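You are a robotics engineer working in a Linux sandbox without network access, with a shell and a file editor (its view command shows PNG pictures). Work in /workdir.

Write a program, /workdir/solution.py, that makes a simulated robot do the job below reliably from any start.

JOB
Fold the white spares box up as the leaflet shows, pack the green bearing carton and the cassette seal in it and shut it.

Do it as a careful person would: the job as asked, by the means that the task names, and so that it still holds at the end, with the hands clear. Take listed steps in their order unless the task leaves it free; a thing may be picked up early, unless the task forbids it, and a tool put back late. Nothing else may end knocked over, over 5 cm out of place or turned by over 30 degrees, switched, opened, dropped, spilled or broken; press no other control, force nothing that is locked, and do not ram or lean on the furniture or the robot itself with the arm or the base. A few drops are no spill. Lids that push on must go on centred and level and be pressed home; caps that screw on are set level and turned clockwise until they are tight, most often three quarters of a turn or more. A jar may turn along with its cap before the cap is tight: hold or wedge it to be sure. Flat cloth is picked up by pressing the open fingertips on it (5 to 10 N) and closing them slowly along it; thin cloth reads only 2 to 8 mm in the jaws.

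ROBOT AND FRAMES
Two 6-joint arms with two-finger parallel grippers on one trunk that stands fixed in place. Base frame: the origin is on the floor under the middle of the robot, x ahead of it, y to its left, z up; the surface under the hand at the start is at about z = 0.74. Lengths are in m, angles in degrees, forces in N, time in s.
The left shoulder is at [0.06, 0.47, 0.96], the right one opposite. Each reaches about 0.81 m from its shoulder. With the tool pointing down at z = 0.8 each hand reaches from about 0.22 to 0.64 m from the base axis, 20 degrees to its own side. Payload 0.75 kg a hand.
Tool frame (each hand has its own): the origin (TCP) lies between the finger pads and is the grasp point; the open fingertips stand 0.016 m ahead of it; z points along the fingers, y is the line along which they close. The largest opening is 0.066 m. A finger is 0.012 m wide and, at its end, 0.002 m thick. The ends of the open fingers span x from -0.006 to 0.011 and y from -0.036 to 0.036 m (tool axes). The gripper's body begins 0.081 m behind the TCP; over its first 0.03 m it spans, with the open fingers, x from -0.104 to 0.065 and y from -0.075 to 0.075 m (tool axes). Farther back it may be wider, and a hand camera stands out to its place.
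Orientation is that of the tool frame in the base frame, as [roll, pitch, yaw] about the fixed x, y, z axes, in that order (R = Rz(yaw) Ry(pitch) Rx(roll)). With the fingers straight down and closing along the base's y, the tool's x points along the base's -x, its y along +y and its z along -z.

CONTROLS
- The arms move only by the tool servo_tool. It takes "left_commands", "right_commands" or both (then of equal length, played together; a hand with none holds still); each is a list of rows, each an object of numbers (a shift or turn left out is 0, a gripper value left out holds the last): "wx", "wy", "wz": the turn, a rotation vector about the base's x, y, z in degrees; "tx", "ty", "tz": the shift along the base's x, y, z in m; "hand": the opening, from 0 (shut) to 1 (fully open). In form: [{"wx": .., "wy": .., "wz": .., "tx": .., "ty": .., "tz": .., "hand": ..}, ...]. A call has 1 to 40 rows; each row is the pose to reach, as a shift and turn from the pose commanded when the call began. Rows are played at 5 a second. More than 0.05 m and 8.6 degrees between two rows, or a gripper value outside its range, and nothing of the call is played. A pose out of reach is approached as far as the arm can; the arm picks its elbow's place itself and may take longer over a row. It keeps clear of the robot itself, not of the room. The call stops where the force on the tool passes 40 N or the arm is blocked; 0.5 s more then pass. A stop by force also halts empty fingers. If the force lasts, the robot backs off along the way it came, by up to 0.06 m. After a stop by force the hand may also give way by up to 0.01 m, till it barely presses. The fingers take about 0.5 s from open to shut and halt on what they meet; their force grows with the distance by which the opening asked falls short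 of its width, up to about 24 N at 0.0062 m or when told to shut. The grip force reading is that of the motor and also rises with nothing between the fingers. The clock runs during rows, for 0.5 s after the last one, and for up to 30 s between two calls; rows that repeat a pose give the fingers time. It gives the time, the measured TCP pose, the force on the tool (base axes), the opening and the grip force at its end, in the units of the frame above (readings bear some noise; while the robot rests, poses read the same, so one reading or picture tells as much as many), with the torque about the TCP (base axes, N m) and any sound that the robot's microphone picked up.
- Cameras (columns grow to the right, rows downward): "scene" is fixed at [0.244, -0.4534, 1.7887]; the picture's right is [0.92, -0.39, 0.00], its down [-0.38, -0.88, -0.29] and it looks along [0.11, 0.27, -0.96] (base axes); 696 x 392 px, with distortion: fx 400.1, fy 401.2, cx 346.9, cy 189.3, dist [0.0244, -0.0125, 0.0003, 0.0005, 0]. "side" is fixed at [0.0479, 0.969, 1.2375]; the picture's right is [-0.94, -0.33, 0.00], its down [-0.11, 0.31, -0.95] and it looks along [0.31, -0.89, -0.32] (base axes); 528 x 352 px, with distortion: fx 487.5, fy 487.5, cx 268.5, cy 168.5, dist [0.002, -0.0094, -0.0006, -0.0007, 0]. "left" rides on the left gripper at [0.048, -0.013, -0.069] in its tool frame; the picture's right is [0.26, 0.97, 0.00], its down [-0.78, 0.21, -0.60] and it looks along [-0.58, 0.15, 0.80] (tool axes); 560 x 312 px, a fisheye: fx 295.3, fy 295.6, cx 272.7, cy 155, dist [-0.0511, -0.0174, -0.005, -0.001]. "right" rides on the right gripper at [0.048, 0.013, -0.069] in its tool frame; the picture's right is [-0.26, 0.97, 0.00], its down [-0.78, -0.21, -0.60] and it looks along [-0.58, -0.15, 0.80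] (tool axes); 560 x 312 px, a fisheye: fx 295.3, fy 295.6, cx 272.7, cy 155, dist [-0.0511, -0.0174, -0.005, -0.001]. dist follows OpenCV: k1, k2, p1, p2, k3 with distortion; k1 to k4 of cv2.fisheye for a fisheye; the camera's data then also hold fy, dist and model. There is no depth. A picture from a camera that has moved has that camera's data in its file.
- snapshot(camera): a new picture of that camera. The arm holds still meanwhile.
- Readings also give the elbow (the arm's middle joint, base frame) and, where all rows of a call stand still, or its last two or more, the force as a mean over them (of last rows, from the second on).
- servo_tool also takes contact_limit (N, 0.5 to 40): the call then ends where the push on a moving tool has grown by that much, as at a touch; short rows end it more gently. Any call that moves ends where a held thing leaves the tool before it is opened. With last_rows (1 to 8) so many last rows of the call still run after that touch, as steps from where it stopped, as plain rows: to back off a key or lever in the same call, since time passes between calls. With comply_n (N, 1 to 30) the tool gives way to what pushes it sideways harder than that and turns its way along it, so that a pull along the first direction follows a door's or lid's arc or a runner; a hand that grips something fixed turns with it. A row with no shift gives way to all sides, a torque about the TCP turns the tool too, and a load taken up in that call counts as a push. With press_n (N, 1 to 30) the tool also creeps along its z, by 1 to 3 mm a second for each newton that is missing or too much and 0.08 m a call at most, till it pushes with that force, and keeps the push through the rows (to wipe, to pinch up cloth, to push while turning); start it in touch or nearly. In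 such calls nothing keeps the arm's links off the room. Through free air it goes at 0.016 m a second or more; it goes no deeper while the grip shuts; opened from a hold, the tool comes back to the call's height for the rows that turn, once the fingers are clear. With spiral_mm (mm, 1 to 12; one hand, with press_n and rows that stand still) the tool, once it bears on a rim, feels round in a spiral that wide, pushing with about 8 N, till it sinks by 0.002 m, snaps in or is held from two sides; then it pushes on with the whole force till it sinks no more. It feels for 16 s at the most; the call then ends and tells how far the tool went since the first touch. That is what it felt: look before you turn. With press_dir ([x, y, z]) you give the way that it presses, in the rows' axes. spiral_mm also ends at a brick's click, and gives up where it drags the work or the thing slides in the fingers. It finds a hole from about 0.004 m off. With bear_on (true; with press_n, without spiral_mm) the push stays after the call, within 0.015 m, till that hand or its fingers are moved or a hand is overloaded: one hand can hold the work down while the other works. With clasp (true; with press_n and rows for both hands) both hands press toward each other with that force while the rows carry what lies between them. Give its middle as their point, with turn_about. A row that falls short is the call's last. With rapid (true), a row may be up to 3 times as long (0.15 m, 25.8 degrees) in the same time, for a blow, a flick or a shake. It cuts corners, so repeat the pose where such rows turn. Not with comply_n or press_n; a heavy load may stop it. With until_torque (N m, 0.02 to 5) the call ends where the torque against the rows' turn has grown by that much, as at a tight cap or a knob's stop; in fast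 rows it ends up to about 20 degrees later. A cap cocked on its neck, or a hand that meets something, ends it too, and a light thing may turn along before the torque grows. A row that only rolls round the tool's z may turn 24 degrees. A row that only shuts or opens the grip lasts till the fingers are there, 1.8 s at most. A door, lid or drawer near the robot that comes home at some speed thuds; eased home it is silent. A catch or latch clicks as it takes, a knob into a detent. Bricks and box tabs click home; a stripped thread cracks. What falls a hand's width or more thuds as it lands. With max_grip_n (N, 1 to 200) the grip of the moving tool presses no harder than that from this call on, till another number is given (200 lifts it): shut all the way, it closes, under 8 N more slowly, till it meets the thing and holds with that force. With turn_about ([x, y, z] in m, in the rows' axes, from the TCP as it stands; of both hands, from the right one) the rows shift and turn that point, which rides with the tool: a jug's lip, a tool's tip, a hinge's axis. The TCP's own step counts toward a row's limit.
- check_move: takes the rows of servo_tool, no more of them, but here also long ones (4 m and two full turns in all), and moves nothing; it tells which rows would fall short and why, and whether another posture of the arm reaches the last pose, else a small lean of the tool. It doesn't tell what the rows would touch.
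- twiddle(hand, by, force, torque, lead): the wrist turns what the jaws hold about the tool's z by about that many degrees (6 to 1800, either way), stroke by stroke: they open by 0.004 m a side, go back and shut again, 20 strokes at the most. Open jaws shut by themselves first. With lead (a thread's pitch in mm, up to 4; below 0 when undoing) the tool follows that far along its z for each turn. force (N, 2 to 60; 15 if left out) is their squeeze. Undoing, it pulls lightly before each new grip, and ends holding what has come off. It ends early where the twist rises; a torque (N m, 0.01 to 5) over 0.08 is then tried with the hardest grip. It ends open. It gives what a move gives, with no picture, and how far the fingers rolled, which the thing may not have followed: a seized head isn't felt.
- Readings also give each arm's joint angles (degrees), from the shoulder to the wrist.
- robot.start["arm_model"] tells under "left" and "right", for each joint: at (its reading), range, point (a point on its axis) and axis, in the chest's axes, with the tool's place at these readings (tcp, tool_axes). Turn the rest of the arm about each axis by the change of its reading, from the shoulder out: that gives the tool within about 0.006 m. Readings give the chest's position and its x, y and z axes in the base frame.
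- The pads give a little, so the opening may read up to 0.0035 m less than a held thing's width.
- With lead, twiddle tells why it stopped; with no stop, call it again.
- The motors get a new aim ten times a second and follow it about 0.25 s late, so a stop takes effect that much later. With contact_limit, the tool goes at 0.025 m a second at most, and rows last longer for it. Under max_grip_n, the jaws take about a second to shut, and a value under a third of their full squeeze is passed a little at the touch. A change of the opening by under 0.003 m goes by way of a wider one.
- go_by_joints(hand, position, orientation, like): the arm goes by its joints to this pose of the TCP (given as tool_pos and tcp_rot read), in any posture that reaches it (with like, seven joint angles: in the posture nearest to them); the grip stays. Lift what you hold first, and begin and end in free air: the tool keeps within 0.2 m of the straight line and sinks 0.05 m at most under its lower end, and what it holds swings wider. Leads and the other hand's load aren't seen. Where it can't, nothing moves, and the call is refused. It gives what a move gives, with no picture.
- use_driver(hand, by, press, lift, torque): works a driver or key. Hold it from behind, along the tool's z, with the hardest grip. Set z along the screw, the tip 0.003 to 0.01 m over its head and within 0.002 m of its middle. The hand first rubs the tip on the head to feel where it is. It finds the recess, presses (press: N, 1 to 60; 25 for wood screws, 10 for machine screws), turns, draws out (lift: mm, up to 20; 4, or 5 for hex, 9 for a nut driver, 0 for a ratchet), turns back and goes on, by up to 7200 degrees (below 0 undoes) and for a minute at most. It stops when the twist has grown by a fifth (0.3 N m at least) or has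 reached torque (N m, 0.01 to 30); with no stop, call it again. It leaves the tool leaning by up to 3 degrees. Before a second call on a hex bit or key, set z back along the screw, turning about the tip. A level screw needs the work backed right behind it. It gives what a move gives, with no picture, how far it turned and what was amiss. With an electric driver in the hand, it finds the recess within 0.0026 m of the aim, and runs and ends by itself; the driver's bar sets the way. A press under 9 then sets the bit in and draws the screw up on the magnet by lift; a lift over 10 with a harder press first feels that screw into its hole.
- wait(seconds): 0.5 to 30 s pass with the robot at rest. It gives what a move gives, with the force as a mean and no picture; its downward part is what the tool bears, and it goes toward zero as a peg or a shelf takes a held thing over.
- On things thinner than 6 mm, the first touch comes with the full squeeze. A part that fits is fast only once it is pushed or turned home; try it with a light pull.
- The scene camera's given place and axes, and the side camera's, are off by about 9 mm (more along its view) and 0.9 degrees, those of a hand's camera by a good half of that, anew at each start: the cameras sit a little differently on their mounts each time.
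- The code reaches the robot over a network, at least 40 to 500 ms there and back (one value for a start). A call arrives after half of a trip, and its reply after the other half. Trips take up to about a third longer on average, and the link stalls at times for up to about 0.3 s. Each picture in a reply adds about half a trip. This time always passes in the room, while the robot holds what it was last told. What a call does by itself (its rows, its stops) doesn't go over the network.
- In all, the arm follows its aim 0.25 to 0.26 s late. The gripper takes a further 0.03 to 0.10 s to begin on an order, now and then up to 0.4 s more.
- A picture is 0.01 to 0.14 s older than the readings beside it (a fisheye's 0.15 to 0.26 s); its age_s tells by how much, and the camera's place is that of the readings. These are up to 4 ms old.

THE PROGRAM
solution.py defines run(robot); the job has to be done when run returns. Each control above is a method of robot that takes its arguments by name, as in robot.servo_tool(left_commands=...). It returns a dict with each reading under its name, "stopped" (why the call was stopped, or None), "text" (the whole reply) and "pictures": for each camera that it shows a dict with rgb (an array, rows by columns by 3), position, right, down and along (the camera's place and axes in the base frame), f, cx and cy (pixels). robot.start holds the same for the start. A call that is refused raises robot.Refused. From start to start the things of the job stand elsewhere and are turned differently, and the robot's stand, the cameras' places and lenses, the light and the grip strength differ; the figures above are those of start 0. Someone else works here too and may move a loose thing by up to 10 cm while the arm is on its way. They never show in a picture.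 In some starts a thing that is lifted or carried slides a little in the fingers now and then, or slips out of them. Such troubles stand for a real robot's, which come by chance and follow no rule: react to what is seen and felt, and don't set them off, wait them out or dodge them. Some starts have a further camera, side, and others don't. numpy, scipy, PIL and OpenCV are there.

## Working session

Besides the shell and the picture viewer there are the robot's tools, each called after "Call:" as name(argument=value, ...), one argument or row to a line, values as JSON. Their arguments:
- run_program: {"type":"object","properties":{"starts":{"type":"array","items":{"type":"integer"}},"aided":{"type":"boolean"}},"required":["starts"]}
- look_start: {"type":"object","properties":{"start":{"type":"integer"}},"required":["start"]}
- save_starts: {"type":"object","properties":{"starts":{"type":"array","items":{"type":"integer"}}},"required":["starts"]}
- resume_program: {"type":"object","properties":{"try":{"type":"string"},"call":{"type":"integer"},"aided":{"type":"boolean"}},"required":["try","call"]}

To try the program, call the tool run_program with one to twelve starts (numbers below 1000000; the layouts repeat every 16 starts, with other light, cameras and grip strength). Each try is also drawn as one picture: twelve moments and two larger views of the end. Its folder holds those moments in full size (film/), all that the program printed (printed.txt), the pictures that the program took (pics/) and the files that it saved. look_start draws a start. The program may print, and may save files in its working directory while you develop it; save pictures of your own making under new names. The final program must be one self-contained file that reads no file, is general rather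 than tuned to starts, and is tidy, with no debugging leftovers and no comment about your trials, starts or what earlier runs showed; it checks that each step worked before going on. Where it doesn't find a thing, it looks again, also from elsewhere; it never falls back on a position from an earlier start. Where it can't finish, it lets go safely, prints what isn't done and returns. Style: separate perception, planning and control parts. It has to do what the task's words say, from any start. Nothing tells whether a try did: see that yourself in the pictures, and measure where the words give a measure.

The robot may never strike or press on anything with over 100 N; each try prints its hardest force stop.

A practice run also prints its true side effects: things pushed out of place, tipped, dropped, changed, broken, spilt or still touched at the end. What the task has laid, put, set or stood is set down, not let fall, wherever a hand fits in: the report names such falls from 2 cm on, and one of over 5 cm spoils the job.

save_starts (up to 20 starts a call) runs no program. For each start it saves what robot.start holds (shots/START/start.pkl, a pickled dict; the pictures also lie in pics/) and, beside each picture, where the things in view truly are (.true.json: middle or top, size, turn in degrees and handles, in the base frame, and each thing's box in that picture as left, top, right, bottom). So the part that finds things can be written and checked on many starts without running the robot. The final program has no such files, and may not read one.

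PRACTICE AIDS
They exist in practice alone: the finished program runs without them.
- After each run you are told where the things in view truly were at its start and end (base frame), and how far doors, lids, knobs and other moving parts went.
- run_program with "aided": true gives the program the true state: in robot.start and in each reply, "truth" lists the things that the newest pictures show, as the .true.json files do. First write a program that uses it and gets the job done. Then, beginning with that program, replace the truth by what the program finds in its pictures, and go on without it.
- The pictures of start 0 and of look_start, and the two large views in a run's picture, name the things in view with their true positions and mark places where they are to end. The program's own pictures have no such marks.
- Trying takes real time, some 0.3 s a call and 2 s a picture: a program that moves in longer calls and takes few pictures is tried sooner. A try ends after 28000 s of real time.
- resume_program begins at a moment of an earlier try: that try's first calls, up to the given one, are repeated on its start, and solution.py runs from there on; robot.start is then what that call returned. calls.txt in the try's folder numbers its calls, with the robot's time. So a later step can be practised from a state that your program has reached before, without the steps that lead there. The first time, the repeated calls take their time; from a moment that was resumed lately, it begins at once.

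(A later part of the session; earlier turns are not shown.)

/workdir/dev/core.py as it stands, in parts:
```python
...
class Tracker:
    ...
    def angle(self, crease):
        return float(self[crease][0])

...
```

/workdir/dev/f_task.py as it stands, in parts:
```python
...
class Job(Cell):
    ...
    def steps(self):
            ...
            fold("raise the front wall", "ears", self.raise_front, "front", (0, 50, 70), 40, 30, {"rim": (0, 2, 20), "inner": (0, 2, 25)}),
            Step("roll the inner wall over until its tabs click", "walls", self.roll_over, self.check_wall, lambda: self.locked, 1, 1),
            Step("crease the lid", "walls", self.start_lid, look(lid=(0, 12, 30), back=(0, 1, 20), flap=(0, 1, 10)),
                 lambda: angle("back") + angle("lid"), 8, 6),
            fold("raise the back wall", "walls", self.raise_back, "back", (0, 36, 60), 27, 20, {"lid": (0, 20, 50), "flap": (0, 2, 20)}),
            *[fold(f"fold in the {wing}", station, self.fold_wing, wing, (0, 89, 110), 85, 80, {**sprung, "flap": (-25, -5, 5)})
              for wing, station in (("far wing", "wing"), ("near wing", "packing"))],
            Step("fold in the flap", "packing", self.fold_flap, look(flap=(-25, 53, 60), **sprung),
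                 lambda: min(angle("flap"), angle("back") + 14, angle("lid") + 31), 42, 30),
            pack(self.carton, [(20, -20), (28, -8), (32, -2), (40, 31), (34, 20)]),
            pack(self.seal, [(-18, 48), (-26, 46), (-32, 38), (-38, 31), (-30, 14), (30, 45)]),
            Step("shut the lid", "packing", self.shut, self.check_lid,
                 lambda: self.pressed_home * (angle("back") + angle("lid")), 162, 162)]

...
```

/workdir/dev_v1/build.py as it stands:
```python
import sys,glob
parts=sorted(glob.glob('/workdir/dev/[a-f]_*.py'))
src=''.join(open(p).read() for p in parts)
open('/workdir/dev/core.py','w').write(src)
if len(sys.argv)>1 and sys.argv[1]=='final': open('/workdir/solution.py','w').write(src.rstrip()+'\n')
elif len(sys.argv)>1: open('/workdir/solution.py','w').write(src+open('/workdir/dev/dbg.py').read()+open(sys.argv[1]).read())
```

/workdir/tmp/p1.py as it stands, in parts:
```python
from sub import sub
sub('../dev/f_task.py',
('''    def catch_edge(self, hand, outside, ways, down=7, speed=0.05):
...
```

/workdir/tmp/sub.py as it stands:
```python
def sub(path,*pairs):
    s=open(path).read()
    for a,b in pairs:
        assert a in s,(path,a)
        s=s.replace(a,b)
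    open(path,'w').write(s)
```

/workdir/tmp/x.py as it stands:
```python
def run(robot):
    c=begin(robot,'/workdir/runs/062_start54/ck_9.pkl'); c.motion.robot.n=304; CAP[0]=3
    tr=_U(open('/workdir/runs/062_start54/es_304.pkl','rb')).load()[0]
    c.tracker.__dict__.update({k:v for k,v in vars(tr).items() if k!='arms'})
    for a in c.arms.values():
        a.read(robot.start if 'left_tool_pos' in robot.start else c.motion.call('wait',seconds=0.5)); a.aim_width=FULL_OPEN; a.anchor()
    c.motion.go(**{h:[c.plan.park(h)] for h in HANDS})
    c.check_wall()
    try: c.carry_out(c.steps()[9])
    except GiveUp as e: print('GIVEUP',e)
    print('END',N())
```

```bash
cd /workdir/tmp; python - <<'E'
from sub import sub
sub('../dev/f_task.py',('min(angle("flap"), angle("back") + 14','min(angle("flap") + 6, angle("back") + 14'))
E
cd ..; echo "run=auto(verb=1)" > tmp/x.py; python dev/build.py tmp/x.py; cat dev/fake.py | head -60; FROM=17 ROOM=2 OMP_NUM_THREADS=1 timeout 200 python dev/fake.py 0 | tail -5
```

```text
"""Kinematic stand-in for the robot: checks all plans offline on layouts. usage: fake.py starts..."""
import sys,pickle,json,glob,numpy as np,os,types,time
os.chdir('/workdir/tmp')
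mod=types.ModuleType('solx'); sys.modules['solx']=mod; G=mod.__dict__
exec(compile(open('/workdir/dev/core.py').read()+open('/workdir/dev/dbg.py').read(),'solution.py','exec'),G)
globals().update({k:v for k,v in G.items() if k[0]!='_'})
class Fake:
    class Refused(Exception): pass
    def __init__(s,n): s.start=pickle.load(open(f'/workdir/shots/{n}/start.pkl','rb')); s.rep={k:v for k,v in s.start.items() if k!='truth'}; s.rep['text']=''; s.rep['stopped']=None
def call(m,name,**k): return m.robot.r.rep
def send(m,plans):
    m.robot.n+=1; m.rows=getattr(m,'rows',0)+max(map(len,plans.values()))
    for h,p in plans.items():
        a=m.arms[h]; a.aim,a.lag,a.aim_width,a.push,a.told=p[-1]; a.q=a.aim.copy(); a.width=a.aim_width
        if a.width==0 and getattr(CUR[0],'now',None) and h=='left': a.width=CUR[0].now.size
        if h=='left' and abs(a.width-.010)<1e-6: m.clicks=2
Motion.call=call; Motion.send=send; Motion.move=G['_move']; G['save']=lambda *a:None
def survey(c,doubts):
    c.park()
    if not c.failed:
        for k,v in doubts.items(): c.tracker.expect(k,v[1],1)
    if doubts: c.travel('right',c.plan.view_of(next(iter(doubts)),[])); c.park()
    c.now=None; c.furnish()
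def attempt(c,action,look):
    c.failed=False
    try: action()
    except Setback as e: print('   SETBACK',e); c.draw_back()
    look()
def find_item(c,item): c.now=item
Job.survey=survey; Job.attempt=attempt; Cell.peek=lambda *a,**k:None; Cell.find_item=find_item; Cell.picture=lambda c,n:None; Item.find=lambda *a:True
def co(c,step):
    goal=c.plan.station(step.station); print('  -',step.name) if os.environ.get('V') else None
    if (np.abs(c.tracker.x[PLACE]-goal)>(.014,.014,5)).any(): c.attempt(lambda:c.move_box(goal),lambda:c.survey({}))
    c.attempt(lambda:step.action(0),step.look)
_r=Planner.route
def r2(s,hand,goal):
    try: return _r(s,hand,goal)
    except Setback as e:
        a=s.arms[hand]; print('ROUTE',hand,e,s.local(s.tracker.tip_pose(hand,a.aim)[0]).round(),a.width,why(s,hand,a.aim,goal.width,s.other_balls(hand),s.tracker.frames(),False))
        for u in np.linspace(0,1,11):
            q=a.aim+(s.joints(hand,goal)-a.aim)*u; print('ROUTE   ',q.round(),why(s,hand,q,goal.width,s.other_balls(hand),s.tracker.frames(),False))
        raise
Planner.route=r2
for n in map(int,sys.argv[1:]):
    t=time.time(); rb=Fake(n); c=begin(rb); tr=c.tracker; T={}; SHOWN.clear(); VERB[0]=float(os.environ.get('ROOM',0.5))
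    for q in glob.glob(f'/workdir/shots/{n}/pics/*.true.json'):
        j=json.load(open(q)); T.update({t['name']:t for t in (j['things'] if isinstance(j,dict) else j)})
    cam=tr.take_in('scene',rb.start['pictures']['scene']); tr.table_edge=find_table_edge(cam)
    b=T['white spares box']; tr.x[PLACE]=*b['centre'][:2],wrap(b['yaw']-180)
    for it,k in((c.carton,'green bearing carton'),(c.seal,'cassette seal')): it.place=np.array([*T[k]['centre'][:2],T[k]['yaw']])
    c.tray=find_tray(cam)
    c.furnish(); print('layout',n,'edge',round(tr.table_edge,3))
    c.motion.go(**{h:[c.plan.park(h)] for h in HANDS})
    for k,step in enumerate(c.steps()):
        if k<int(os.environ.get('FROM',0)):
            tr.x[PLACE]=c.plan.station(step.station); c.failed=False; c.motion.clicks=2; step.look()
        else: co(c,step)
    print('   rows',c.motion.rows,'sim s',c.motion.rows/5,'cpu',round(time.time()-t))
        lid_swing right room 11 tilt 46 to 90 br -0 tip [  -0. -194.   32.]  table:11(b3) joints:29(b0) (0.0s)
        front_stop left room 2 tilt 24 to -90 br 0 tip [  0. 133.  30.]  flap:2(b4) joints:13(b0) (0.0s)
        tuck left room 4 tilt 16 to -90 br 0 tip [ -0.  50. 206.]  joints:4(b0) other:112(b0) (0.1s)
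        view right room 12 tilt 36 to 100 br 100 tip [   9. -145.  134.]  joints:44(b0) lid:86(b0) (0.0s)
   rows 1162 sim s 232.4 cpu 5
```

Call:
run_program(
  starts=[1029,2056,3082,4108,78,79,67,70,5003,6009,7008,77],
  aided=true,
)

```text
start 1029: the program ran to its end; ended at 1597 s after 574 calls; force stops 0; side effects: none; picture: runs/066_start1029/film.png
truly, at the start (base frame, m): white spares box middle [0.387, -0.089, 0.741], turned 167.0 degrees; green bearing carton middle [0.499, 0.257, 0.754], turned 74.0 degrees; white spares box inside top [0.387, -0.091, 0.743], turned 167.0 degrees; cassette seal middle [0.408, 0.287, 0.752], turned -109.0 degrees; white spares box right side middle [0.269, -0.063, 0.741], turned to -0.0 degrees (shut 90.0, open 0.0); white spares box back wall middle [0.36, -0.213, 0.741], turned to -0.0 degrees (shut 90.0, open 0.0); white spares box right back ear middle [0.241, -0.186, 0.741], turned to 0.0 degrees (shut 90.0, open 0.0); white spares box right front ear middle [0.297, 0.062, 0.741], turned to -0.0 degrees (shut 90.0, open 0.0); white spares box left side middle [0.506, -0.116, 0.741], turned to 0.0 degrees (shut 90.0, open 0.0); white spares box front wall middle [0.415, 0.034, 0.741], turned to -0.0 degrees (shut 90.0, open 0.0); white spares box left back ear middle [0.478, -0.239, 0.741], turned to 0.0 degrees (shut 90.0, open 0.0); white spares box inner wall middle [0.428, 0.089, 0.741], turned to 0.0 degrees (shut 90.0, open 0.0); white spares box wall top middle [0.422, 0.062, 0.741], turned to -0.0 degrees (shut 90.0, open 0.0); white spares box lid middle [0.333, -0.332, 0.741], turned to -0.0 degrees (shut 90.0, open 0.0); blue order tray middle [0.453, 0.272, 0.746],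 turned 71.0 degrees; white spares box right lid wing middle [0.223, -0.31, 0.741], turned to 0.0 degrees (shut 90.0, open 0.0)
truly, at the end (base frame, m): white spares box middle [0.343, -0.119, 0.741], turned -160.0 degrees; green bearing carton middle [0.367, -0.132, 0.753], turned 110.0 degrees; white spares box inside top [0.344, -0.121, 0.743], turned -160.0 degrees; cassette seal middle [0.307, -0.08, 0.751], turned -106.0 degrees; teal t-shirt middle [0.423, 0.552, 0.794], its own corners (two of the hem, then the upper outer ends) [[0.483, 0.559, 0.746], [0.472, 0.585, 0.745], [0.504, 0.553, 0.758], [0.461, 0.648, 0.783]], the middle of its top edge [0.403, 0.602, 0.848], 10% lying open; grey laundry tote middle [0.53, 0.54, 0.782], turned 180.0 degrees; white spares box right back ear middle [0.312, -0.235, 0.767], turned to 89.7 degrees (shut 90.0, open 0.0); blue order tray middle [0.448, 0.27, 0.746], turned 72.0 degrees; red t-shirt middle [0.64, 0.531, 0.796], its own corners (two of the hem, then the upper outer ends) [[0.701, 0.468, 0.745], [0.694, 0.515, 0.746], [0.643, 0.65, 0.745], [0.736, 0.531, 0.745]], the middle of its top edge [0.634, 0.598, 0.817], 12% lying open; white spares box back wall middle [0.378, -0.216, 0.767], turned to 87.6 degrees (shut 90.0, open 0.0); orange cloth middle [0.611, -0.698, 0.758], its own corners [[0.595, -0.716, 0.741], [0.55, -0.639, 0.741], [0.63, -0.608, 0.741], [0.65, -0.773, 0.741]], 26% lying open
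truly, parts that move: white spares box right side turns from 90 (shut) to 0 (open) degrees: -0 at the start, -0 to 144.2 on the way, 89.5 at the end; white spares box back wall turns from 90 (shut) to 0 (open) degrees: -0 at the start, -1.7 to 90.5 on the way, 87.6 at the end; white spares box right back ear turns from 90 (shut) to 0 (open) degrees: 0 at the start, -18.6 to 140.9 on the way, 89.7 at the end; white spares box right front ear turns from 90 (shut) to 0 (open) degrees: -0 at the start, -18.3 to 128.2 on the way, 89.6 at the end; white spares box left side turns from 90 (shut) to 0 (open) degrees: 0 at the start, 0 to 143.1 on the way, 89.5 at the end; white spares box front wall turns from 90 (shut) to 0 (open) degrees: -0 at the start, -1.5 to 91.3 on the way, 89.5 at the end; white spares box left back ear turns from 90 (shut) to 0 (open) degrees: 0 at the start, -15.1 to 141.1 on the way, 89.7 at the end; white spares box inner wall turns from 90 (shut) to 0 (open) degrees: 0 at the start, 0 to 120.8 on the way, 97.9 at the end
The box is folded, packed and shut.
END call 574 t 1597.4 {'front': 90, 'rim': 86, 'inner': 93, 'back': 86, 'lid': 92, 'flap': 66, 'far': 89, 'ffe': 90, 'fbe': 84, 'fw'

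start 2056: the program ran to its end; ended at 1732 s after 584 calls; force stops 0; side effects: none; picture: runs/066_start2056/film.png
truly, at the start (base frame, m): white spares box middle [0.447, -0.102, 0.741], turned 179.0 degrees; green bearing carton middle [0.63, 0.25, 0.754], turned 57.0 degrees; white spares box inside top [0.447, -0.104, 0.743], turned 179.0 degrees; cassette seal middle [0.553, 0.307, 0.752], turned -126.0 degrees; teal t-shirt middle [0.473, 0.602, 0.794], its own corners (two of the hem, then the upper outer ends) [[0.533, 0.609, 0.746], [0.522, 0.635, 0.745], [0.554, 0.603, 0.758], [0.511, 0.698, 0.783]], the middle of its top edge [0.453, 0.652, 0.848], 10% lying open; white spares box right side middle [0.326, -0.101, 0.741], turned to 0.0 degrees (shut 90.0, open 0.0); white spares box right front ear middle [0.327, 0.026, 0.741], turned to -0.0 degrees (shut 90.0, open 0.0); white spares box right back ear middle [0.325, -0.227, 0.741], turned to 0.0 degrees (shut 90.0, open 0.0); white spares box front wall middle [0.448, 0.024, 0.741], turned to -0.0 degrees (shut 90.0, open 0.0); white spares box wall top middle [0.449, 0.053, 0.741], turned to -0.0 degrees (shut 90.0, open 0.0); white spares box inner wall middle [0.449, 0.081, 0.741], turned to 0.0 degrees (shut 90.0, open 0.0); white spares box back wall middle [0.446, -0.229, 0.741], turned to -0.0 degrees (shut 90.0, open 0.0); grey laundry tote middle [0.58, 0.59, 0.782], turned 180.0 degrees; white spares box right lid wing middle [0.333, -0.353, 0.741], turned to 0.0 degrees (shut 90.0, open 0.0); white spares box left side middle [0.569, -0.103, 0.741], turned to 0.0 degrees (shut 90.0, open 0.0); white spares box left front ear middle [0.57, 0.024, 0.741], turned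 to -0.0 degrees (shut 90.0, open 0.0)
truly, at the end (base frame, m): white spares box middle [0.368, -0.112, 0.741], turned -160.0 degrees; green bearing carton middle [0.393, -0.125, 0.753], turned 20.0 degrees; white spares box inside top [0.368, -0.114, 0.743], turned -160.0 degrees; cassette seal middle [0.331, -0.077, 0.751], turned -176.0 degrees; teal t-shirt middle [0.473, 0.602, 0.794], its own corners (two of the hem, then the upper outer ends) [[0.533, 0.609, 0.746], [0.522, 0.635, 0.745], [0.554, 0.603, 0.758], [0.511, 0.698, 0.783]], the middle of its top edge [0.453, 0.652, 0.848], 10% lying open; grey laundry tote middle [0.58, 0.59, 0.782], turned 180.0 degrees; white spares box right back ear middle [0.337, -0.228, 0.767], turned to 89.5 degrees (shut 90.0, open 0.0); white spares box back wall middle [0.403, -0.209, 0.767], turned to 87.6 degrees (shut 90.0, open 0.0)
truly, parts that move: white spares box right side turns from 90 (shut) to 0 (open) degrees: 0 at the start, 0 to 142.9 on the way, 89.6 at the end; white spares box right front ear turns from 90 (shut) to 0 (open) degrees: -0 at the start, -14.4 to 127.7 on the way, 89.6 at the end; white spares box right back ear turns from 90 (shut) to 0 (open) degrees: 0 at the start, -14.7 to 141 on the way, 89.5 at the end; white spares box front wall turns from 90 (shut) to 0 (open) degrees: -0 at the start, -2.1 to 92.3 on the way, 89.5 at the end; white spares box wall top turns from 90 (shut) to 0 (open) degrees: -0 at the start, -0.2 to 81.4 on the way, 80.6 at the end; white spares box inner wall turns from 90 (shut) to 0 (open) degrees: 0 at the start, 0 to 119.8 on the way, 98.6 at the end; white spares box back wall turns from 90 (shut) to 0 (open) degrees: -0 at the start, -1.7 to 90.5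 on the way, 87.6 at the end; white spares box right lid wing turns from 90 (shut) to 0 (open) degrees: 0 at the start, 0 to 146.1 on the way, 87.9 at the end
The box is folded, packed and shut.
END call 584 t 1732.0 {'front': 89, 'rim': 86, 'inner': 93, 'back': 88, 'lid': 91, 'flap': 67, 'far': 89, 'ffe': 90, 'fbe': 86, 'fw'

start 3082: the program ran to its end; ended at 1660 s after 579 calls; force stops 0; side effects: none; picture: runs/066_start3082/film.png
truly, at the start (base frame, m): white spares box middle [0.402, -0.127, 0.741], turned -173.0 degrees; green bearing carton middle [0.475, 0.177, 0.754], turned -71.0 degrees; white spares box inside top [0.403, -0.129, 0.743], turned -173.0 degrees; cassette seal middle [0.567, 0.203, 0.752], turned 106.0 degrees; white spares box right side middle [0.282, -0.142, 0.741], turned to 0.0 degrees (shut 90.0, open 0.0); white spares box right front ear middle [0.266, -0.015, 0.741], turned to -0.0 degrees (shut 90.0, open 0.0); white spares box right back ear middle [0.297, -0.267, 0.741], turned to 0.0 degrees (shut 90.0, open 0.0); white spares box front wall middle [0.387, -0.001, 0.741], turned to -0.0 degrees (shut 90.0, open 0.0); white spares box back wall middle [0.418, -0.253, 0.741], turned to -0.0 degrees (shut 90.0, open 0.0); white spares box wall top middle [0.384, 0.027, 0.741], turned to -0.0 degrees (shut 90.0, open 0.0); teal t-shirt middle [0.423, 0.552, 0.794], its own corners (two of the hem, then the upper outer ends) [[0.483, 0.559, 0.746], [0.472, 0.585, 0.745], [0.504, 0.553, 0.758], [0.461, 0.648, 0.783]], the middle of its top edge [0.403, 0.602, 0.848], 10% lying open; white spares box inner wall middle [0.38, 0.054, 0.741], turned to 0.0 degrees (shut 90.0, open 0.0); white spares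 box left side middle [0.523, -0.113, 0.741], turned to 0.0 degrees (shut 90.0, open 0.0); white spares box left front ear middle [0.508, 0.014, 0.741], turned to -0.0 degrees (shut 90.0, open 0.0); white spares box left back ear middle [0.538, -0.238, 0.741], turned to 0.0 degrees (shut 90.0, open 0.0); white spares box right lid wing middle [0.322, -0.391, 0.741], turned to 0.0 degrees (shut 90.0, open 0.0)
truly, at the end (base frame, m): white spares box middle [0.338, -0.118, 0.741], turned -159.0 degrees; green bearing carton middle [0.362, -0.128, 0.753], turned -144.0 degrees; white spares box inside top [0.339, -0.12, 0.743], turned -159.0 degrees; cassette seal middle [0.302, -0.077, 0.751], turned 65.0 degrees; teal t-shirt middle [0.423, 0.552, 0.794], its own corners (two of the hem, then the upper outer ends) [[0.483, 0.559, 0.746], [0.472, 0.585, 0.745], [0.504, 0.553, 0.758], [0.461, 0.648, 0.783]], the middle of its top edge [0.403, 0.602, 0.848], 10% lying open; grey laundry tote middle [0.53, 0.54, 0.782], turned 180.0 degrees; white spares box right back ear middle [0.31, -0.235, 0.767], turned to 89.4 degrees (shut 90.0, open 0.0); white spares box back wall middle [0.375, -0.214, 0.767], turned to 87.6 degrees (shut 90.0, open 0.0); red t-shirt middle [0.64, 0.531, 0.796], its own corners (two of the hem, then the upper outer ends) [[0.701, 0.468, 0.745], [0.694, 0.515, 0.746], [0.643, 0.65, 0.745], [0.736, 0.531, 0.745]], the middle of its top edge [0.634, 0.598, 0.817], 12% lying open
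truly, parts that move: white spares box right side turns from 90 (shut) to 0 (open) degrees: 0 at the start, 0 to 145.1 on the way, 89.6 at the end; white spares box right front ear turns from 90 (shut) to 0 (open) degrees: -0 at the start, -20.7 to 127.8 on the way, 89.6 at the end; white spares box right back ear turns from 90 (shut) to 0 (open) degrees: 0 at the start, -21.1 to 140.9 on the way, 89.4 at the end; white spares box front wall turns from 90 (shut) to 0 (open) degrees: -0 at the start, -2.2 to 90.7 on the way, 89.4 at the end; white spares box back wall turns from 90 (shut) to 0 (open) degrees: -0 at the start, -1.1 to 90.5 on the way, 87.6 at the end; white spares box wall top turns from 90 (shut) to 0 (open) degrees: -0 at the start, -0.2 to 96.2 on the way, 89.6 at the end; white spares box inner wall turns from 90 (shut) to 0 (open) degrees: 0 at the start, 0 to 109.5 on the way, 89.6 at the end; white spares box left side turns from 90 (shut) to 0 (open) degrees: 0 at the start, -0.1 to 145.5 on the way, 89.6 at the end
setback: the box is not where it was
The box is folded, packed and shut.
END call 579 t 1659.8 {'front': 90, 'rim': 86, 'inner': 93, 'back': 95, 'lid': 84, 'flap': 65, 'far': 89, 'ffe': 90, 'fbe': 83, 'fw'

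start 4108: the program ran to its end; ended at 1611 s after 570 calls; force stops 0; side effects: none; picture: runs/066_start4108/film.png
truly, at the start (base frame, m): white spares box middle [0.446, -0.098, 0.741], turned -178.0 degrees; green bearing carton middle [0.545, 0.205, 0.754], turned 103.0 degrees; white spares box inside top [0.446, -0.1, 0.743], turned -178.0 degrees; cassette seal middle [0.45, 0.188, 0.752], turned -80.0 degrees; white spares box right front ear middle [0.321, 0.025, 0.741], turned to -0.0 degrees (shut 90.0, open 0.0); white spares box inner wall middle [0.441, 0.085, 0.741], turned to 0.0 degrees (shut 90.0, open 0.0); white spares box wall top middle [0.442, 0.057, 0.741], turned to -0.0 degrees (shut 90.0, open 0.0); white spares box front wall middle [0.442, 0.028, 0.741], turned to -0.0 degrees (shut 90.0, open 0.0); white spares box right side middle [0.325, -0.102, 0.741], turned to 0.0 degrees (shut 90.0, open 0.0); blue order tray middle [0.497, 0.196, 0.746], turned 100.0 degrees; white spares box right back ear middle [0.329, -0.228, 0.741], turned to 0.0 degrees (shut 90.0, open 0.0); white spares box left front ear middle [0.564, 0.033, 0.741], turned to -0.0 degrees (shut 90.0, open 0.0); white spares box back wall middle [0.45, -0.225, 0.741], turned to -0.0 degrees (shut 90.0, open 0.0); white spares box right lid wing middle [0.343, -0.353, 0.741], turned to 0.0 degrees (shut 90.0, open 0.0); white spares box left side middle [0.568, -0.094, 0.741], turned to 0.0 degrees (shut 90.0, open 0.0); white spares box lid middle [0.454, -0.346, 0.741], turned to 0.0 degrees (shut 90.0, open 0.0)
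truly, at the end (base frame, m): white spares box middle [0.358, -0.124, 0.741], turned -160.0 degrees; green bearing carton middle [0.381, -0.136, 0.753], turned 34.0 degrees; white spares box inside top [0.359, -0.126, 0.743], turned -160.0 degrees; cassette seal middle [0.32, -0.085, 0.751], turned -113.0 degrees; teal t-shirt middle [0.473, 0.502, 0.794], its own corners (two of the hem, then the upper outer ends) [[0.533, 0.509, 0.746], [0.522, 0.535, 0.745], [0.554, 0.503, 0.758], [0.511, 0.598, 0.783]], the middle of its top edge [0.453, 0.552, 0.848], 10% lying open; grey laundry tote middle [0.58, 0.49, 0.782], turned 180.0 degrees; white spares box right back ear middle [0.327, -0.24, 0.767], turned to 89.6 degrees (shut 90.0, open 0.0); white spares box back wall middle [0.393, -0.221, 0.767], turned to 87.6 degrees (shut 90.0, open 0.0)
truly, parts that move: white spares box right front ear turns from 90 (shut) to 0 (open) degrees: -0 at the start, -16.8 to 127.4 on the way, 89.6 at the end; white spares box inner wall turns from 90 (shut) to 0 (open) degrees: 0 at the start, 0 to 114.6 on the way, 95.3 at the end; white spares box wall top turns from 90 (shut) to 0 (open) degrees: -0 at the start, -0.2 to 84.4 on the way, 83.9 at the end; white spares box front wall turns from 90 (shut) to 0 (open) degrees: -0 at the start, -1.8 to 90.9 on the way, 89.5 at the end; white spares box right side turns from 90 (shut) to 0 (open) degrees: 0 at the start, 0 to 143.6 on the way, 89.6 at the end; white spares box right back ear turns from 90 (shut) to 0 (open) degrees: 0 at the start, -17.2 to 140.1 on the way, 89.6 at the end; white spares box left front ear turns from 90 (shut) to 0 (open) degrees: -0 at the start, -16.7 to 128.2 on the way, 89.6 at the end; white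 spares box back wall turns from 90 (shut) to 0 (open) degrees: -0 at the start, -1.7 to 90.5 on the way, 87.6 at the end
The box is folded, packed and shut.
END call 570 t 1611.2 {'front': 89, 'rim': 86, 'inner': 93, 'back': 85, 'lid': 93, 'flap': 80, 'far': 89, 'ffe': 90, 'fbe': 83, 'fw'

start 78: the program ran to its end; ended at 1565 s after 551 calls; force stops 0; side effects: none; picture: runs/066_start78/film.png
truly, at the start (base frame, m): white spares box middle [0.461, -0.232, 0.741], turned -169.0 degrees; green bearing carton middle [0.437, 0.081, 0.754], turned 61.0 degrees; white spares box inside top [0.461, -0.234, 0.743], turned -169.0 degrees; cassette seal middle [0.356, 0.131, 0.752], turned -122.0 degrees; blue order tray middle [0.396, 0.106, 0.746], turned 58.0 degrees; white spares box inner wall middle [0.426, -0.052, 0.741], turned to 0.0 degrees (shut 90.0, open 0.0); white spares box right back ear middle [0.365, -0.379, 0.741], turned to 0.0 degrees (shut 90.0, open 0.0); white spares box wall top middle [0.432, -0.08, 0.741], turned to -0.0 degrees (shut 90.0, open 0.0); white spares box back wall middle [0.485, -0.357, 0.741], turned to -0.0 degrees (shut 90.0, open 0.0); white spares box right front ear middle [0.317, -0.13, 0.741], turned to -0.0 degrees (shut 90.0, open 0.0); white spares box front wall middle [0.437, -0.108, 0.741], turned to -0.0 degrees (shut 90.0, open 0.0); white spares box right side middle [0.341, -0.255, 0.741], turned to 0.0 degrees (shut 90.0, open 0.0); white spares box right lid wing middle [0.398, -0.5, 0.741], turned to 0.0 degrees (shut 90.0, open 0.0); white spares box lid middle [0.507, -0.476, 0.741], turned to 0.0 degrees (shut 90.0, open 0.0); white spares box left back ear middle [0.604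, -0.333, 0.741], turned to 0.0 degrees (shut 90.0, open 0.0); white spares box left front ear middle [0.556, -0.084, 0.741], turned to -0.0 degrees (shut 90.0, open 0.0)
truly, at the end (base frame, m): white spares box middle [0.347, -0.122, 0.741], turned -160.0 degrees; green bearing carton middle [0.372, -0.133, 0.753], turned 19.0 degrees; white spares box inside top [0.348, -0.124, 0.743], turned -160.0 degrees; cassette seal middle [0.312, -0.084, 0.751], turned -145.0 degrees; teal t-shirt middle [0.423, 0.452, 0.794], its own corners (two of the hem, then the upper outer ends) [[0.483, 0.459, 0.746], [0.472, 0.485, 0.745], [0.504, 0.453, 0.758], [0.461, 0.548, 0.783]], the middle of its top edge [0.403, 0.502, 0.848], 10% lying open; grey laundry tote middle [0.53, 0.44, 0.782], turned 180.0 degrees; white spares box right back ear middle [0.316, -0.238, 0.767], turned to 89.5 degrees (shut 90.0, open 0.0); white spares box back wall middle [0.382, -0.219, 0.767], turned to 87.6 degrees (shut 90.0, open 0.0); red t-shirt middle [0.64, 0.431, 0.796], its own corners (two of the hem, then the upper outer ends) [[0.701, 0.368, 0.745], [0.694, 0.415, 0.746], [0.643, 0.55, 0.745], [0.736, 0.431, 0.745]], the middle of its top edge [0.634, 0.498, 0.817], 12% lying open
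truly, parts that move: white spares box inner wall turns from 90 (shut) to 0 (open) degrees: 0 at the start, 0 to 115.7 on the way, 92 at the end; white spares box right back ear turns from 90 (shut) to 0 (open) degrees: 0 at the start, -17.7 to 141.2 on the way, 89.5 at the end; white spares box wall top turns from 90 (shut) to 0 (open) degrees: -0 at the start, -0.2 to 88 on the way, 87.1 at the end; white spares box back wall turns from 90 (shut) to 0 (open) degrees: -0 at the start, -0.7 to 90.5 on the way, 87.6 at the end; white spares box right front ear turns from 90 (shut) to 0 (open) degrees: -0 at the start, -17.4 to 127.7 on the way, 89.6 at the end; white spares box front wall turns from 90 (shut) to 0 (open) degrees: -0 at the start, -1.5 to 91.1 on the way, 89.4 at the end; white spares box right side turns from 90 (shut) to 0 (open) degrees: 0 at the start, 0 to 143.8 on the way, 89.6 at the end; white spares box right lid wing turns from 90 (shut) to 0 (open) degrees: 0 at the start, 0 to 147.3 on the way, 87.9 at the end
The box is folded, packed and shut.
END call 551 t 1565.3 {'front': 90, 'rim': 86, 'inner': 93, 'back': 87, 'lid': 94, 'flap': 55, 'far': 89, 'ffe': 90, 'fbe': 85, 'fw'

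start 79: the program ran to its end; ended at 1992 s after 671 calls; force stops 0; side effects: none; picture: runs/066_start79/film.png
truly, at the start (base frame, m): white spares box middle [0.452, -0.087, 0.741], turned 178.0 degrees; green bearing carton middle [0.61, 0.301, 0.754], turned 177.0 degrees; white spares box inside top [0.451, -0.089, 0.743], turned 178.0 degrees; cassette seal middle [0.601, 0.205, 0.752], turned -6.0 degrees; white spares box right side middle [0.33, -0.083, 0.741], turned to 0.0 degrees (shut 90.0, open 0.0); white spares box inner wall middle [0.458, 0.096, 0.741], turned to 0.0 degrees (shut 90.0, open 0.0); white spares box right front ear middle [0.335, 0.045, 0.741], turned to -0.0 degrees (shut 90.0, open 0.0); white spares box wall top middle [0.457, 0.068, 0.741], turned to -0.0 degrees (shut 90.0, open 0.0); white spares box right back ear middle [0.325, -0.209, 0.741], turned to 0.0 degrees (shut 90.0, open 0.0); white spares box front wall middle [0.456, 0.04, 0.741], turned to -0.0 degrees (shut 90.0, open 0.0); blue order tray middle [0.605, 0.253, 0.746], turned 174.0 degrees; white spares box back wall middle [0.447, -0.214, 0.741], turned to -0.0 degrees (shut 90.0, open 0.0); white spares box left front ear middle [0.578, 0.036, 0.741], turned to -0.0 degrees (shut 90.0, open 0.0); white spares box right lid wing middle [0.33, -0.334, 0.741], turned to 0.0 degrees (shut 90.0, open 0.0); white spares box left side middle [0.573, -0.092, 0.741], turned to 0.0 degrees (shut 90.0, open 0.0); white spares box lid middle [0.442, -0.335, 0.741], turned to 0.0 degrees (shut 90.0, open 0.0)
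truly, at the end (base frame, m): white spares box middle [0.361, -0.133, 0.741], turned -159.0 degrees; green bearing carton middle [0.387, -0.148, 0.753], turned 110.0 degrees; white spares box inside top [0.361, -0.135, 0.743], turned -159.0 degrees; cassette seal middle [0.325, -0.097, 0.751], turned -50.0 degrees; teal t-shirt middle [0.473, 0.602, 0.794], its own corners (two of the hem, then the upper outer ends) [[0.533, 0.609, 0.746], [0.522, 0.635, 0.745], [0.554, 0.603, 0.758], [0.511, 0.698, 0.783]], the middle of its top edge [0.453, 0.652, 0.848], 10% lying open; white spares box right lid wing middle [0.362, -0.401, 0.767], turned to 87.7 degrees (shut 90.0, open 0.0); white spares box lid flap middle [0.486, -0.465, 0.77], turned to 58.5 degrees (shut 90.0, open 0.0); white spares box lid middle [0.448, -0.366, 0.747], turned to 3.0 degrees (shut 90.0, open 0.0); white spares box right back ear middle [0.332, -0.252, 0.767], turned to 84.9 degrees (shut 90.0, open 0.0); grey laundry tote middle [0.58, 0.59, 0.782], turned 180.0 degrees; white spares box left lid wing middle [0.535, -0.336, 0.767], turned to 90.9 degrees (shut 90.0, open 0.0); white spares box back wall middle [0.405, -0.252, 0.742], turned to 0.0 degrees (shut 90.0, open 0.0)
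truly, parts that move: white spares box right side turns from 90 (shut) to 0 (open) degrees: 0 at the start, 0 to 143.3 on the way, 89 at the end; white spares box inner wall turns from 90 (shut) to 0 (open) degrees: 0 at the start, 0 to 110.7 on the way, 95.3 at the end; white spares box right front ear turns from 90 (shut) to 0 (open) degrees: -0 at the start, -15.9 to 127.6 on the way, 89.6 at the end; white spares box wall top turns from 90 (shut) to 0 (open) degrees: -0 at the start, -0.2 to 89.2 on the way, 83.8 at the end; white spares box right back ear turns from 90 (shut) to 0 (open) degrees: 0 at the start, -16.4 to 140.8 on the way, 84.9 at the end; white spares box front wall turns from 90 (shut) to 0 (open) degrees: -0 at the start, -2.2 to 91.3 on the way, 89.5 at the end; white spares box back wall turns from 90 (shut) to 0 (open) degrees: -0 at the start, -1.9 to 90.5 on the way, 0 at the end; white spares box left front ear turns from 90 (shut) to 0 (open) degrees: -0 at the start, -16.9 to 126.8 on the way, 89.6 at the end
setback: the right hand finds no posture with enough room
setback: the left hand finds no posture with enough room
setback: the right hand finds no posture with enough room
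setback: stopped in row 3 (right hand): the arm was blocked (hand on something outside); the commanded pose is
The box is folded, packed and shut.
END call 671 t 1991.5 {'front': 89, 'rim': 86, 'inner': 93, 'back': 94, 'lid': 84, 'flap': 79, 'far': 89, 'ffe': 90, 'fbe': 86, 'fw'

start 67: the program ran to its end; ended at 1633 s after 571 calls; force stops 0; side effects: none; picture: runs/066_start67/film.png
truly, at the start (base frame, m): white spares box middle [0.424, -0.259, 0.741], turned 155.0 degrees; green bearing carton middle [0.393, 0.124, 0.754], turned -103.0 degrees; white spares box inside top [0.424, -0.261, 0.743], turned 155.0 degrees; cassette seal middle [0.486, 0.098, 0.752], turned 74.0 degrees; blue order tray middle [0.439, 0.111, 0.746], turned -106.0 degrees; white spares box back wall middle [0.37, -0.374, 0.741], turned to -0.0 degrees (shut 90.0, open 0.0); white spares box left back ear middle [0.48, -0.426, 0.741], turned to 0.0 degrees (shut 90.0, open 0.0); white spares box right front ear middle [0.37, -0.092, 0.741], turned to -0.0 degrees (shut 90.0, open 0.0); white spares box left side middle [0.534, -0.312, 0.741], turned to 0.0 degrees (shut 90.0, open 0.0); white spares box lid middle [0.318, -0.484, 0.741], turned to -0.0 degrees (shut 90.0, open 0.0); white spares box right back ear middle [0.261, -0.321, 0.741], turned to 0.0 degrees (shut 90.0, open 0.0); white spares box left lid wing middle [0.417, -0.535, 0.741], turned to 0.0 degrees (shut 90.0, open 0.0); white spares box right side middle [0.315, -0.207, 0.741], turned to 0.0 degrees (shut 90.0, open 0.0); white spares box inner wall middle [0.503, -0.094, 0.741], turned to 0.0 degrees (shut 90.0, open 0.0); white spares box wall top middle [0.491, -0.119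, 0.741], turned to -0.0 degrees (shut 90.0, open 0.0); white spares box right lid wing middle [0.215, -0.439, 0.741], turned to 0.0 degrees (shut 90.0, open 0.0)
truly, at the end (base frame, m): white spares box middle [0.347, -0.13, 0.741], turned -159.0 degrees; green bearing carton middle [0.373, -0.144, 0.753], turned -145.0 degrees; white spares box inside top [0.347, -0.131, 0.743], turned -159.0 degrees; cassette seal middle [0.311, -0.089, 0.751], turned 46.0 degrees; teal t-shirt middle [0.423, 0.452, 0.794], its own corners (two of the hem, then the upper outer ends) [[0.483, 0.459, 0.746], [0.472, 0.485, 0.745], [0.504, 0.453, 0.758], [0.461, 0.548, 0.783]], the middle of its top edge [0.403, 0.502, 0.848], 10% lying open; grey laundry tote middle [0.53, 0.44, 0.782], turned 180.0 degrees; white spares box right back ear middle [0.317, -0.246, 0.767], turned to 89.4 degrees (shut 90.0, open 0.0); white spares box back wall middle [0.383, -0.226, 0.767], turned to 87.6 degrees (shut 90.0, open 0.0); red t-shirt middle [0.64, 0.431, 0.796], its own corners (two of the hem, then the upper outer ends) [[0.701, 0.368, 0.745], [0.694, 0.415, 0.746], [0.643, 0.55, 0.745], [0.736, 0.431, 0.745]], the middle of its top edge [0.634, 0.498, 0.817], 12% lying open
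truly, parts that move: white spares box back wall turns from 90 (shut) to 0 (open) degrees: -0 at the start, -0.9 to 90.5 on the way, 87.6 at the end; white spares box left back ear turns from 90 (shut) to 0 (open) degrees: 0 at the start, -15.5 to 141 on the way, 89.4 at the end; white spares box right front ear turns from 90 (shut) to 0 (open) degrees: -0 at the start, -17.8 to 127.1 on the way, 89.6 at the end; white spares box left side turns from 90 (shut) to 0 (open) degrees: 0 at the start, 0 to 143.2 on the way, 89.6 at the end; white spares box lid turns from 90 (shut) to 0 (open) degrees: -0 at the start, -0.2 to 94.4 on the way, 94.4 at the end; white spares box right back ear turns from 90 (shut) to 0 (open) degrees: 0 at the start, -18.2 to 141.4 on the way, 89.4 at the end; white spares box left lid wing turns from 90 (shut) to 0 (open) degrees: 0 at the start, 0 to 152.3 on the way, 90.4 at the end; white spares box right side turns from 90 (shut) to 0 (open) degrees: 0 at the start, -0.1 to 144 on the way, 89.6 at the end
The box is folded, packed and shut.
END call 571 t 1632.8 {'front': 90, 'rim': 86, 'inner': 93, 'back': 88, 'lid': 91, 'flap': 68, 'far': 89, 'ffe': 90, 'fbe': 82, 'fw'

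start 70: the program ran to its end; ended at 1653 s after 570 calls; force stops 0; side effects: none; picture: runs/066_start70/film.png
truly, at the start (base frame, m): white spares box middle [0.446, -0.064, 0.741], turned 169.0 degrees; green bearing carton middle [0.445, 0.346, 0.754], turned 87.0 degrees; white spares box inside top [0.446, -0.066, 0.743], turned 169.0 degrees; cassette seal middle [0.35, 0.356, 0.752], turned -96.0 degrees; white spares box right side middle [0.326, -0.042, 0.741], turned to 0.0 degrees (shut 90.0, open 0.0); blue order tray middle [0.397, 0.351, 0.746], turned 84.0 degrees; white spares box right front ear middle [0.35, 0.083, 0.741], turned to -0.0 degrees (shut 90.0, open 0.0); white spares box right back ear middle [0.303, -0.166, 0.741], turned to 0.0 degrees (shut 90.0, open 0.0); white spares box front wall middle [0.469, 0.06, 0.741], turned to -0.0 degrees (shut 90.0, open 0.0); white spares box wall top middle [0.474, 0.088, 0.741], turned to -0.0 degrees (shut 90.0, open 0.0); white spares box back wall middle [0.423, -0.189, 0.741], turned to -0.0 degrees (shut 90.0, open 0.0); teal t-shirt middle [0.423, 0.652, 0.794], its own corners (two of the hem, then the upper outer ends) [[0.483, 0.659, 0.746], [0.472, 0.685, 0.745], [0.504, 0.653, 0.758], [0.461, 0.748, 0.783]], the middle of its top edge [0.403, 0.702, 0.848], 10% lying open; white spares box inner wall middle [0.479, 0.115, 0.741], turned to 0.0 degrees (shut 90.0, open 0.0); grey laundry tote middle [0.53, 0.64, 0.782], turned 180.0 degrees; white spares box right lid wing middle [0.29, -0.291, 0.741], turned to 0.0 degrees (shut 90.0, open 0.0); red t-shirt middle [0.64, 0.631, 0.796], its own corners (two of the hem, then the upper outer ends) [[0.701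, 0.568, 0.745], [0.694, 0.615, 0.746], [0.643, 0.75, 0.745], [0.736, 0.631, 0.745]], the middle of its top edge [0.634, 0.698, 0.817], 12% lying open
truly, at the end (base frame, m): white spares box middle [0.344, -0.132, 0.741], turned -162.0 degrees; green bearing carton middle [0.371, -0.131, 0.753], turned 48.0 degrees; white spares box inside top [0.345, -0.133, 0.743], turned -162.0 degrees; cassette seal middle [0.31, -0.088, 0.751], turned -102.0 degrees; teal t-shirt middle [0.423, 0.652, 0.794], its own corners (two of the hem, then the upper outer ends) [[0.483, 0.659, 0.746], [0.472, 0.685, 0.745], [0.504, 0.653, 0.758], [0.461, 0.748, 0.783]], the middle of its top edge [0.403, 0.702, 0.848], 10% lying open; blue order tray middle [0.403, 0.353, 0.746], turned 84.0 degrees; grey laundry tote middle [0.53, 0.64, 0.782], turned 180.0 degrees; white spares box right back ear middle [0.309, -0.246, 0.767], turned to 89.5 degrees (shut 90.0, open 0.0); white spares box back wall middle [0.375, -0.23, 0.767], turned to 87.6 degrees (shut 90.0, open 0.0); red t-shirt middle [0.64, 0.631, 0.796], its own corners (two of the hem, then the upper outer ends) [[0.701, 0.568, 0.745], [0.694, 0.615, 0.746], [0.643, 0.75, 0.745], [0.736, 0.631, 0.745]], the middle of its top edge [0.634, 0.698, 0.817], 12% lying open; orange cloth middle [0.611, -0.598, 0.758], its own corners [[0.595, -0.616, 0.741], [0.55, -0.539, 0.741], [0.63, -0.508, 0.741], [0.65, -0.673, 0.741]], 26% lying open
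truly, parts that move: white spares box right side turns from 90 (shut) to 0 (open) degrees: 0 at the start, 0 to 143.6 on the way, 89.6 at the end; white spares box right front ear turns from 90 (shut) to 0 (open) degrees: -0 at the start, -16.7 to 127.3 on the way, 89.6 at the end; white spares box right back ear turns from 90 (shut) to 0 (open) degrees: 0 at the start, -17.1 to 141.2 on the way, 89.5 at the end; white spares box front wall turns from 90 (shut) to 0 (open) degrees: -0 at the start, -2.6 to 91.8 on the way, 89.5 at the end; white spares box wall top turns from 90 (shut) to 0 (open) degrees: -0 at the start, -0.2 to 84.3 on the way, 83.5 at the end; white spares box back wall turns from 90 (shut) to 0 (open) degrees: -0 at the start, -1.6 to 90.5 on the way, 87.6 at the end; white spares box inner wall turns from 90 (shut) to 0 (open) degrees: 0 at the start, 0 to 114 on the way, 95.7 at the end; white spares box right lid wing turns from 90 (shut) to 0 (open) degrees: 0 at the start, 0 to 147 on the way, 87.9 at the end
The box is folded, packed and shut.
END call 570 t None {'front': 90, 'rim': 86, 'inner': 93, 'back': 99, 'lid': 77, 'flap': 101, 'far': 89, 'ffe': 90, 'fbe': 82, 'fw

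start 5003: the program ran to its end; ended at 1484 s after 537 calls; force stops 0; side effects: none; picture: runs/066_start5003/film.png
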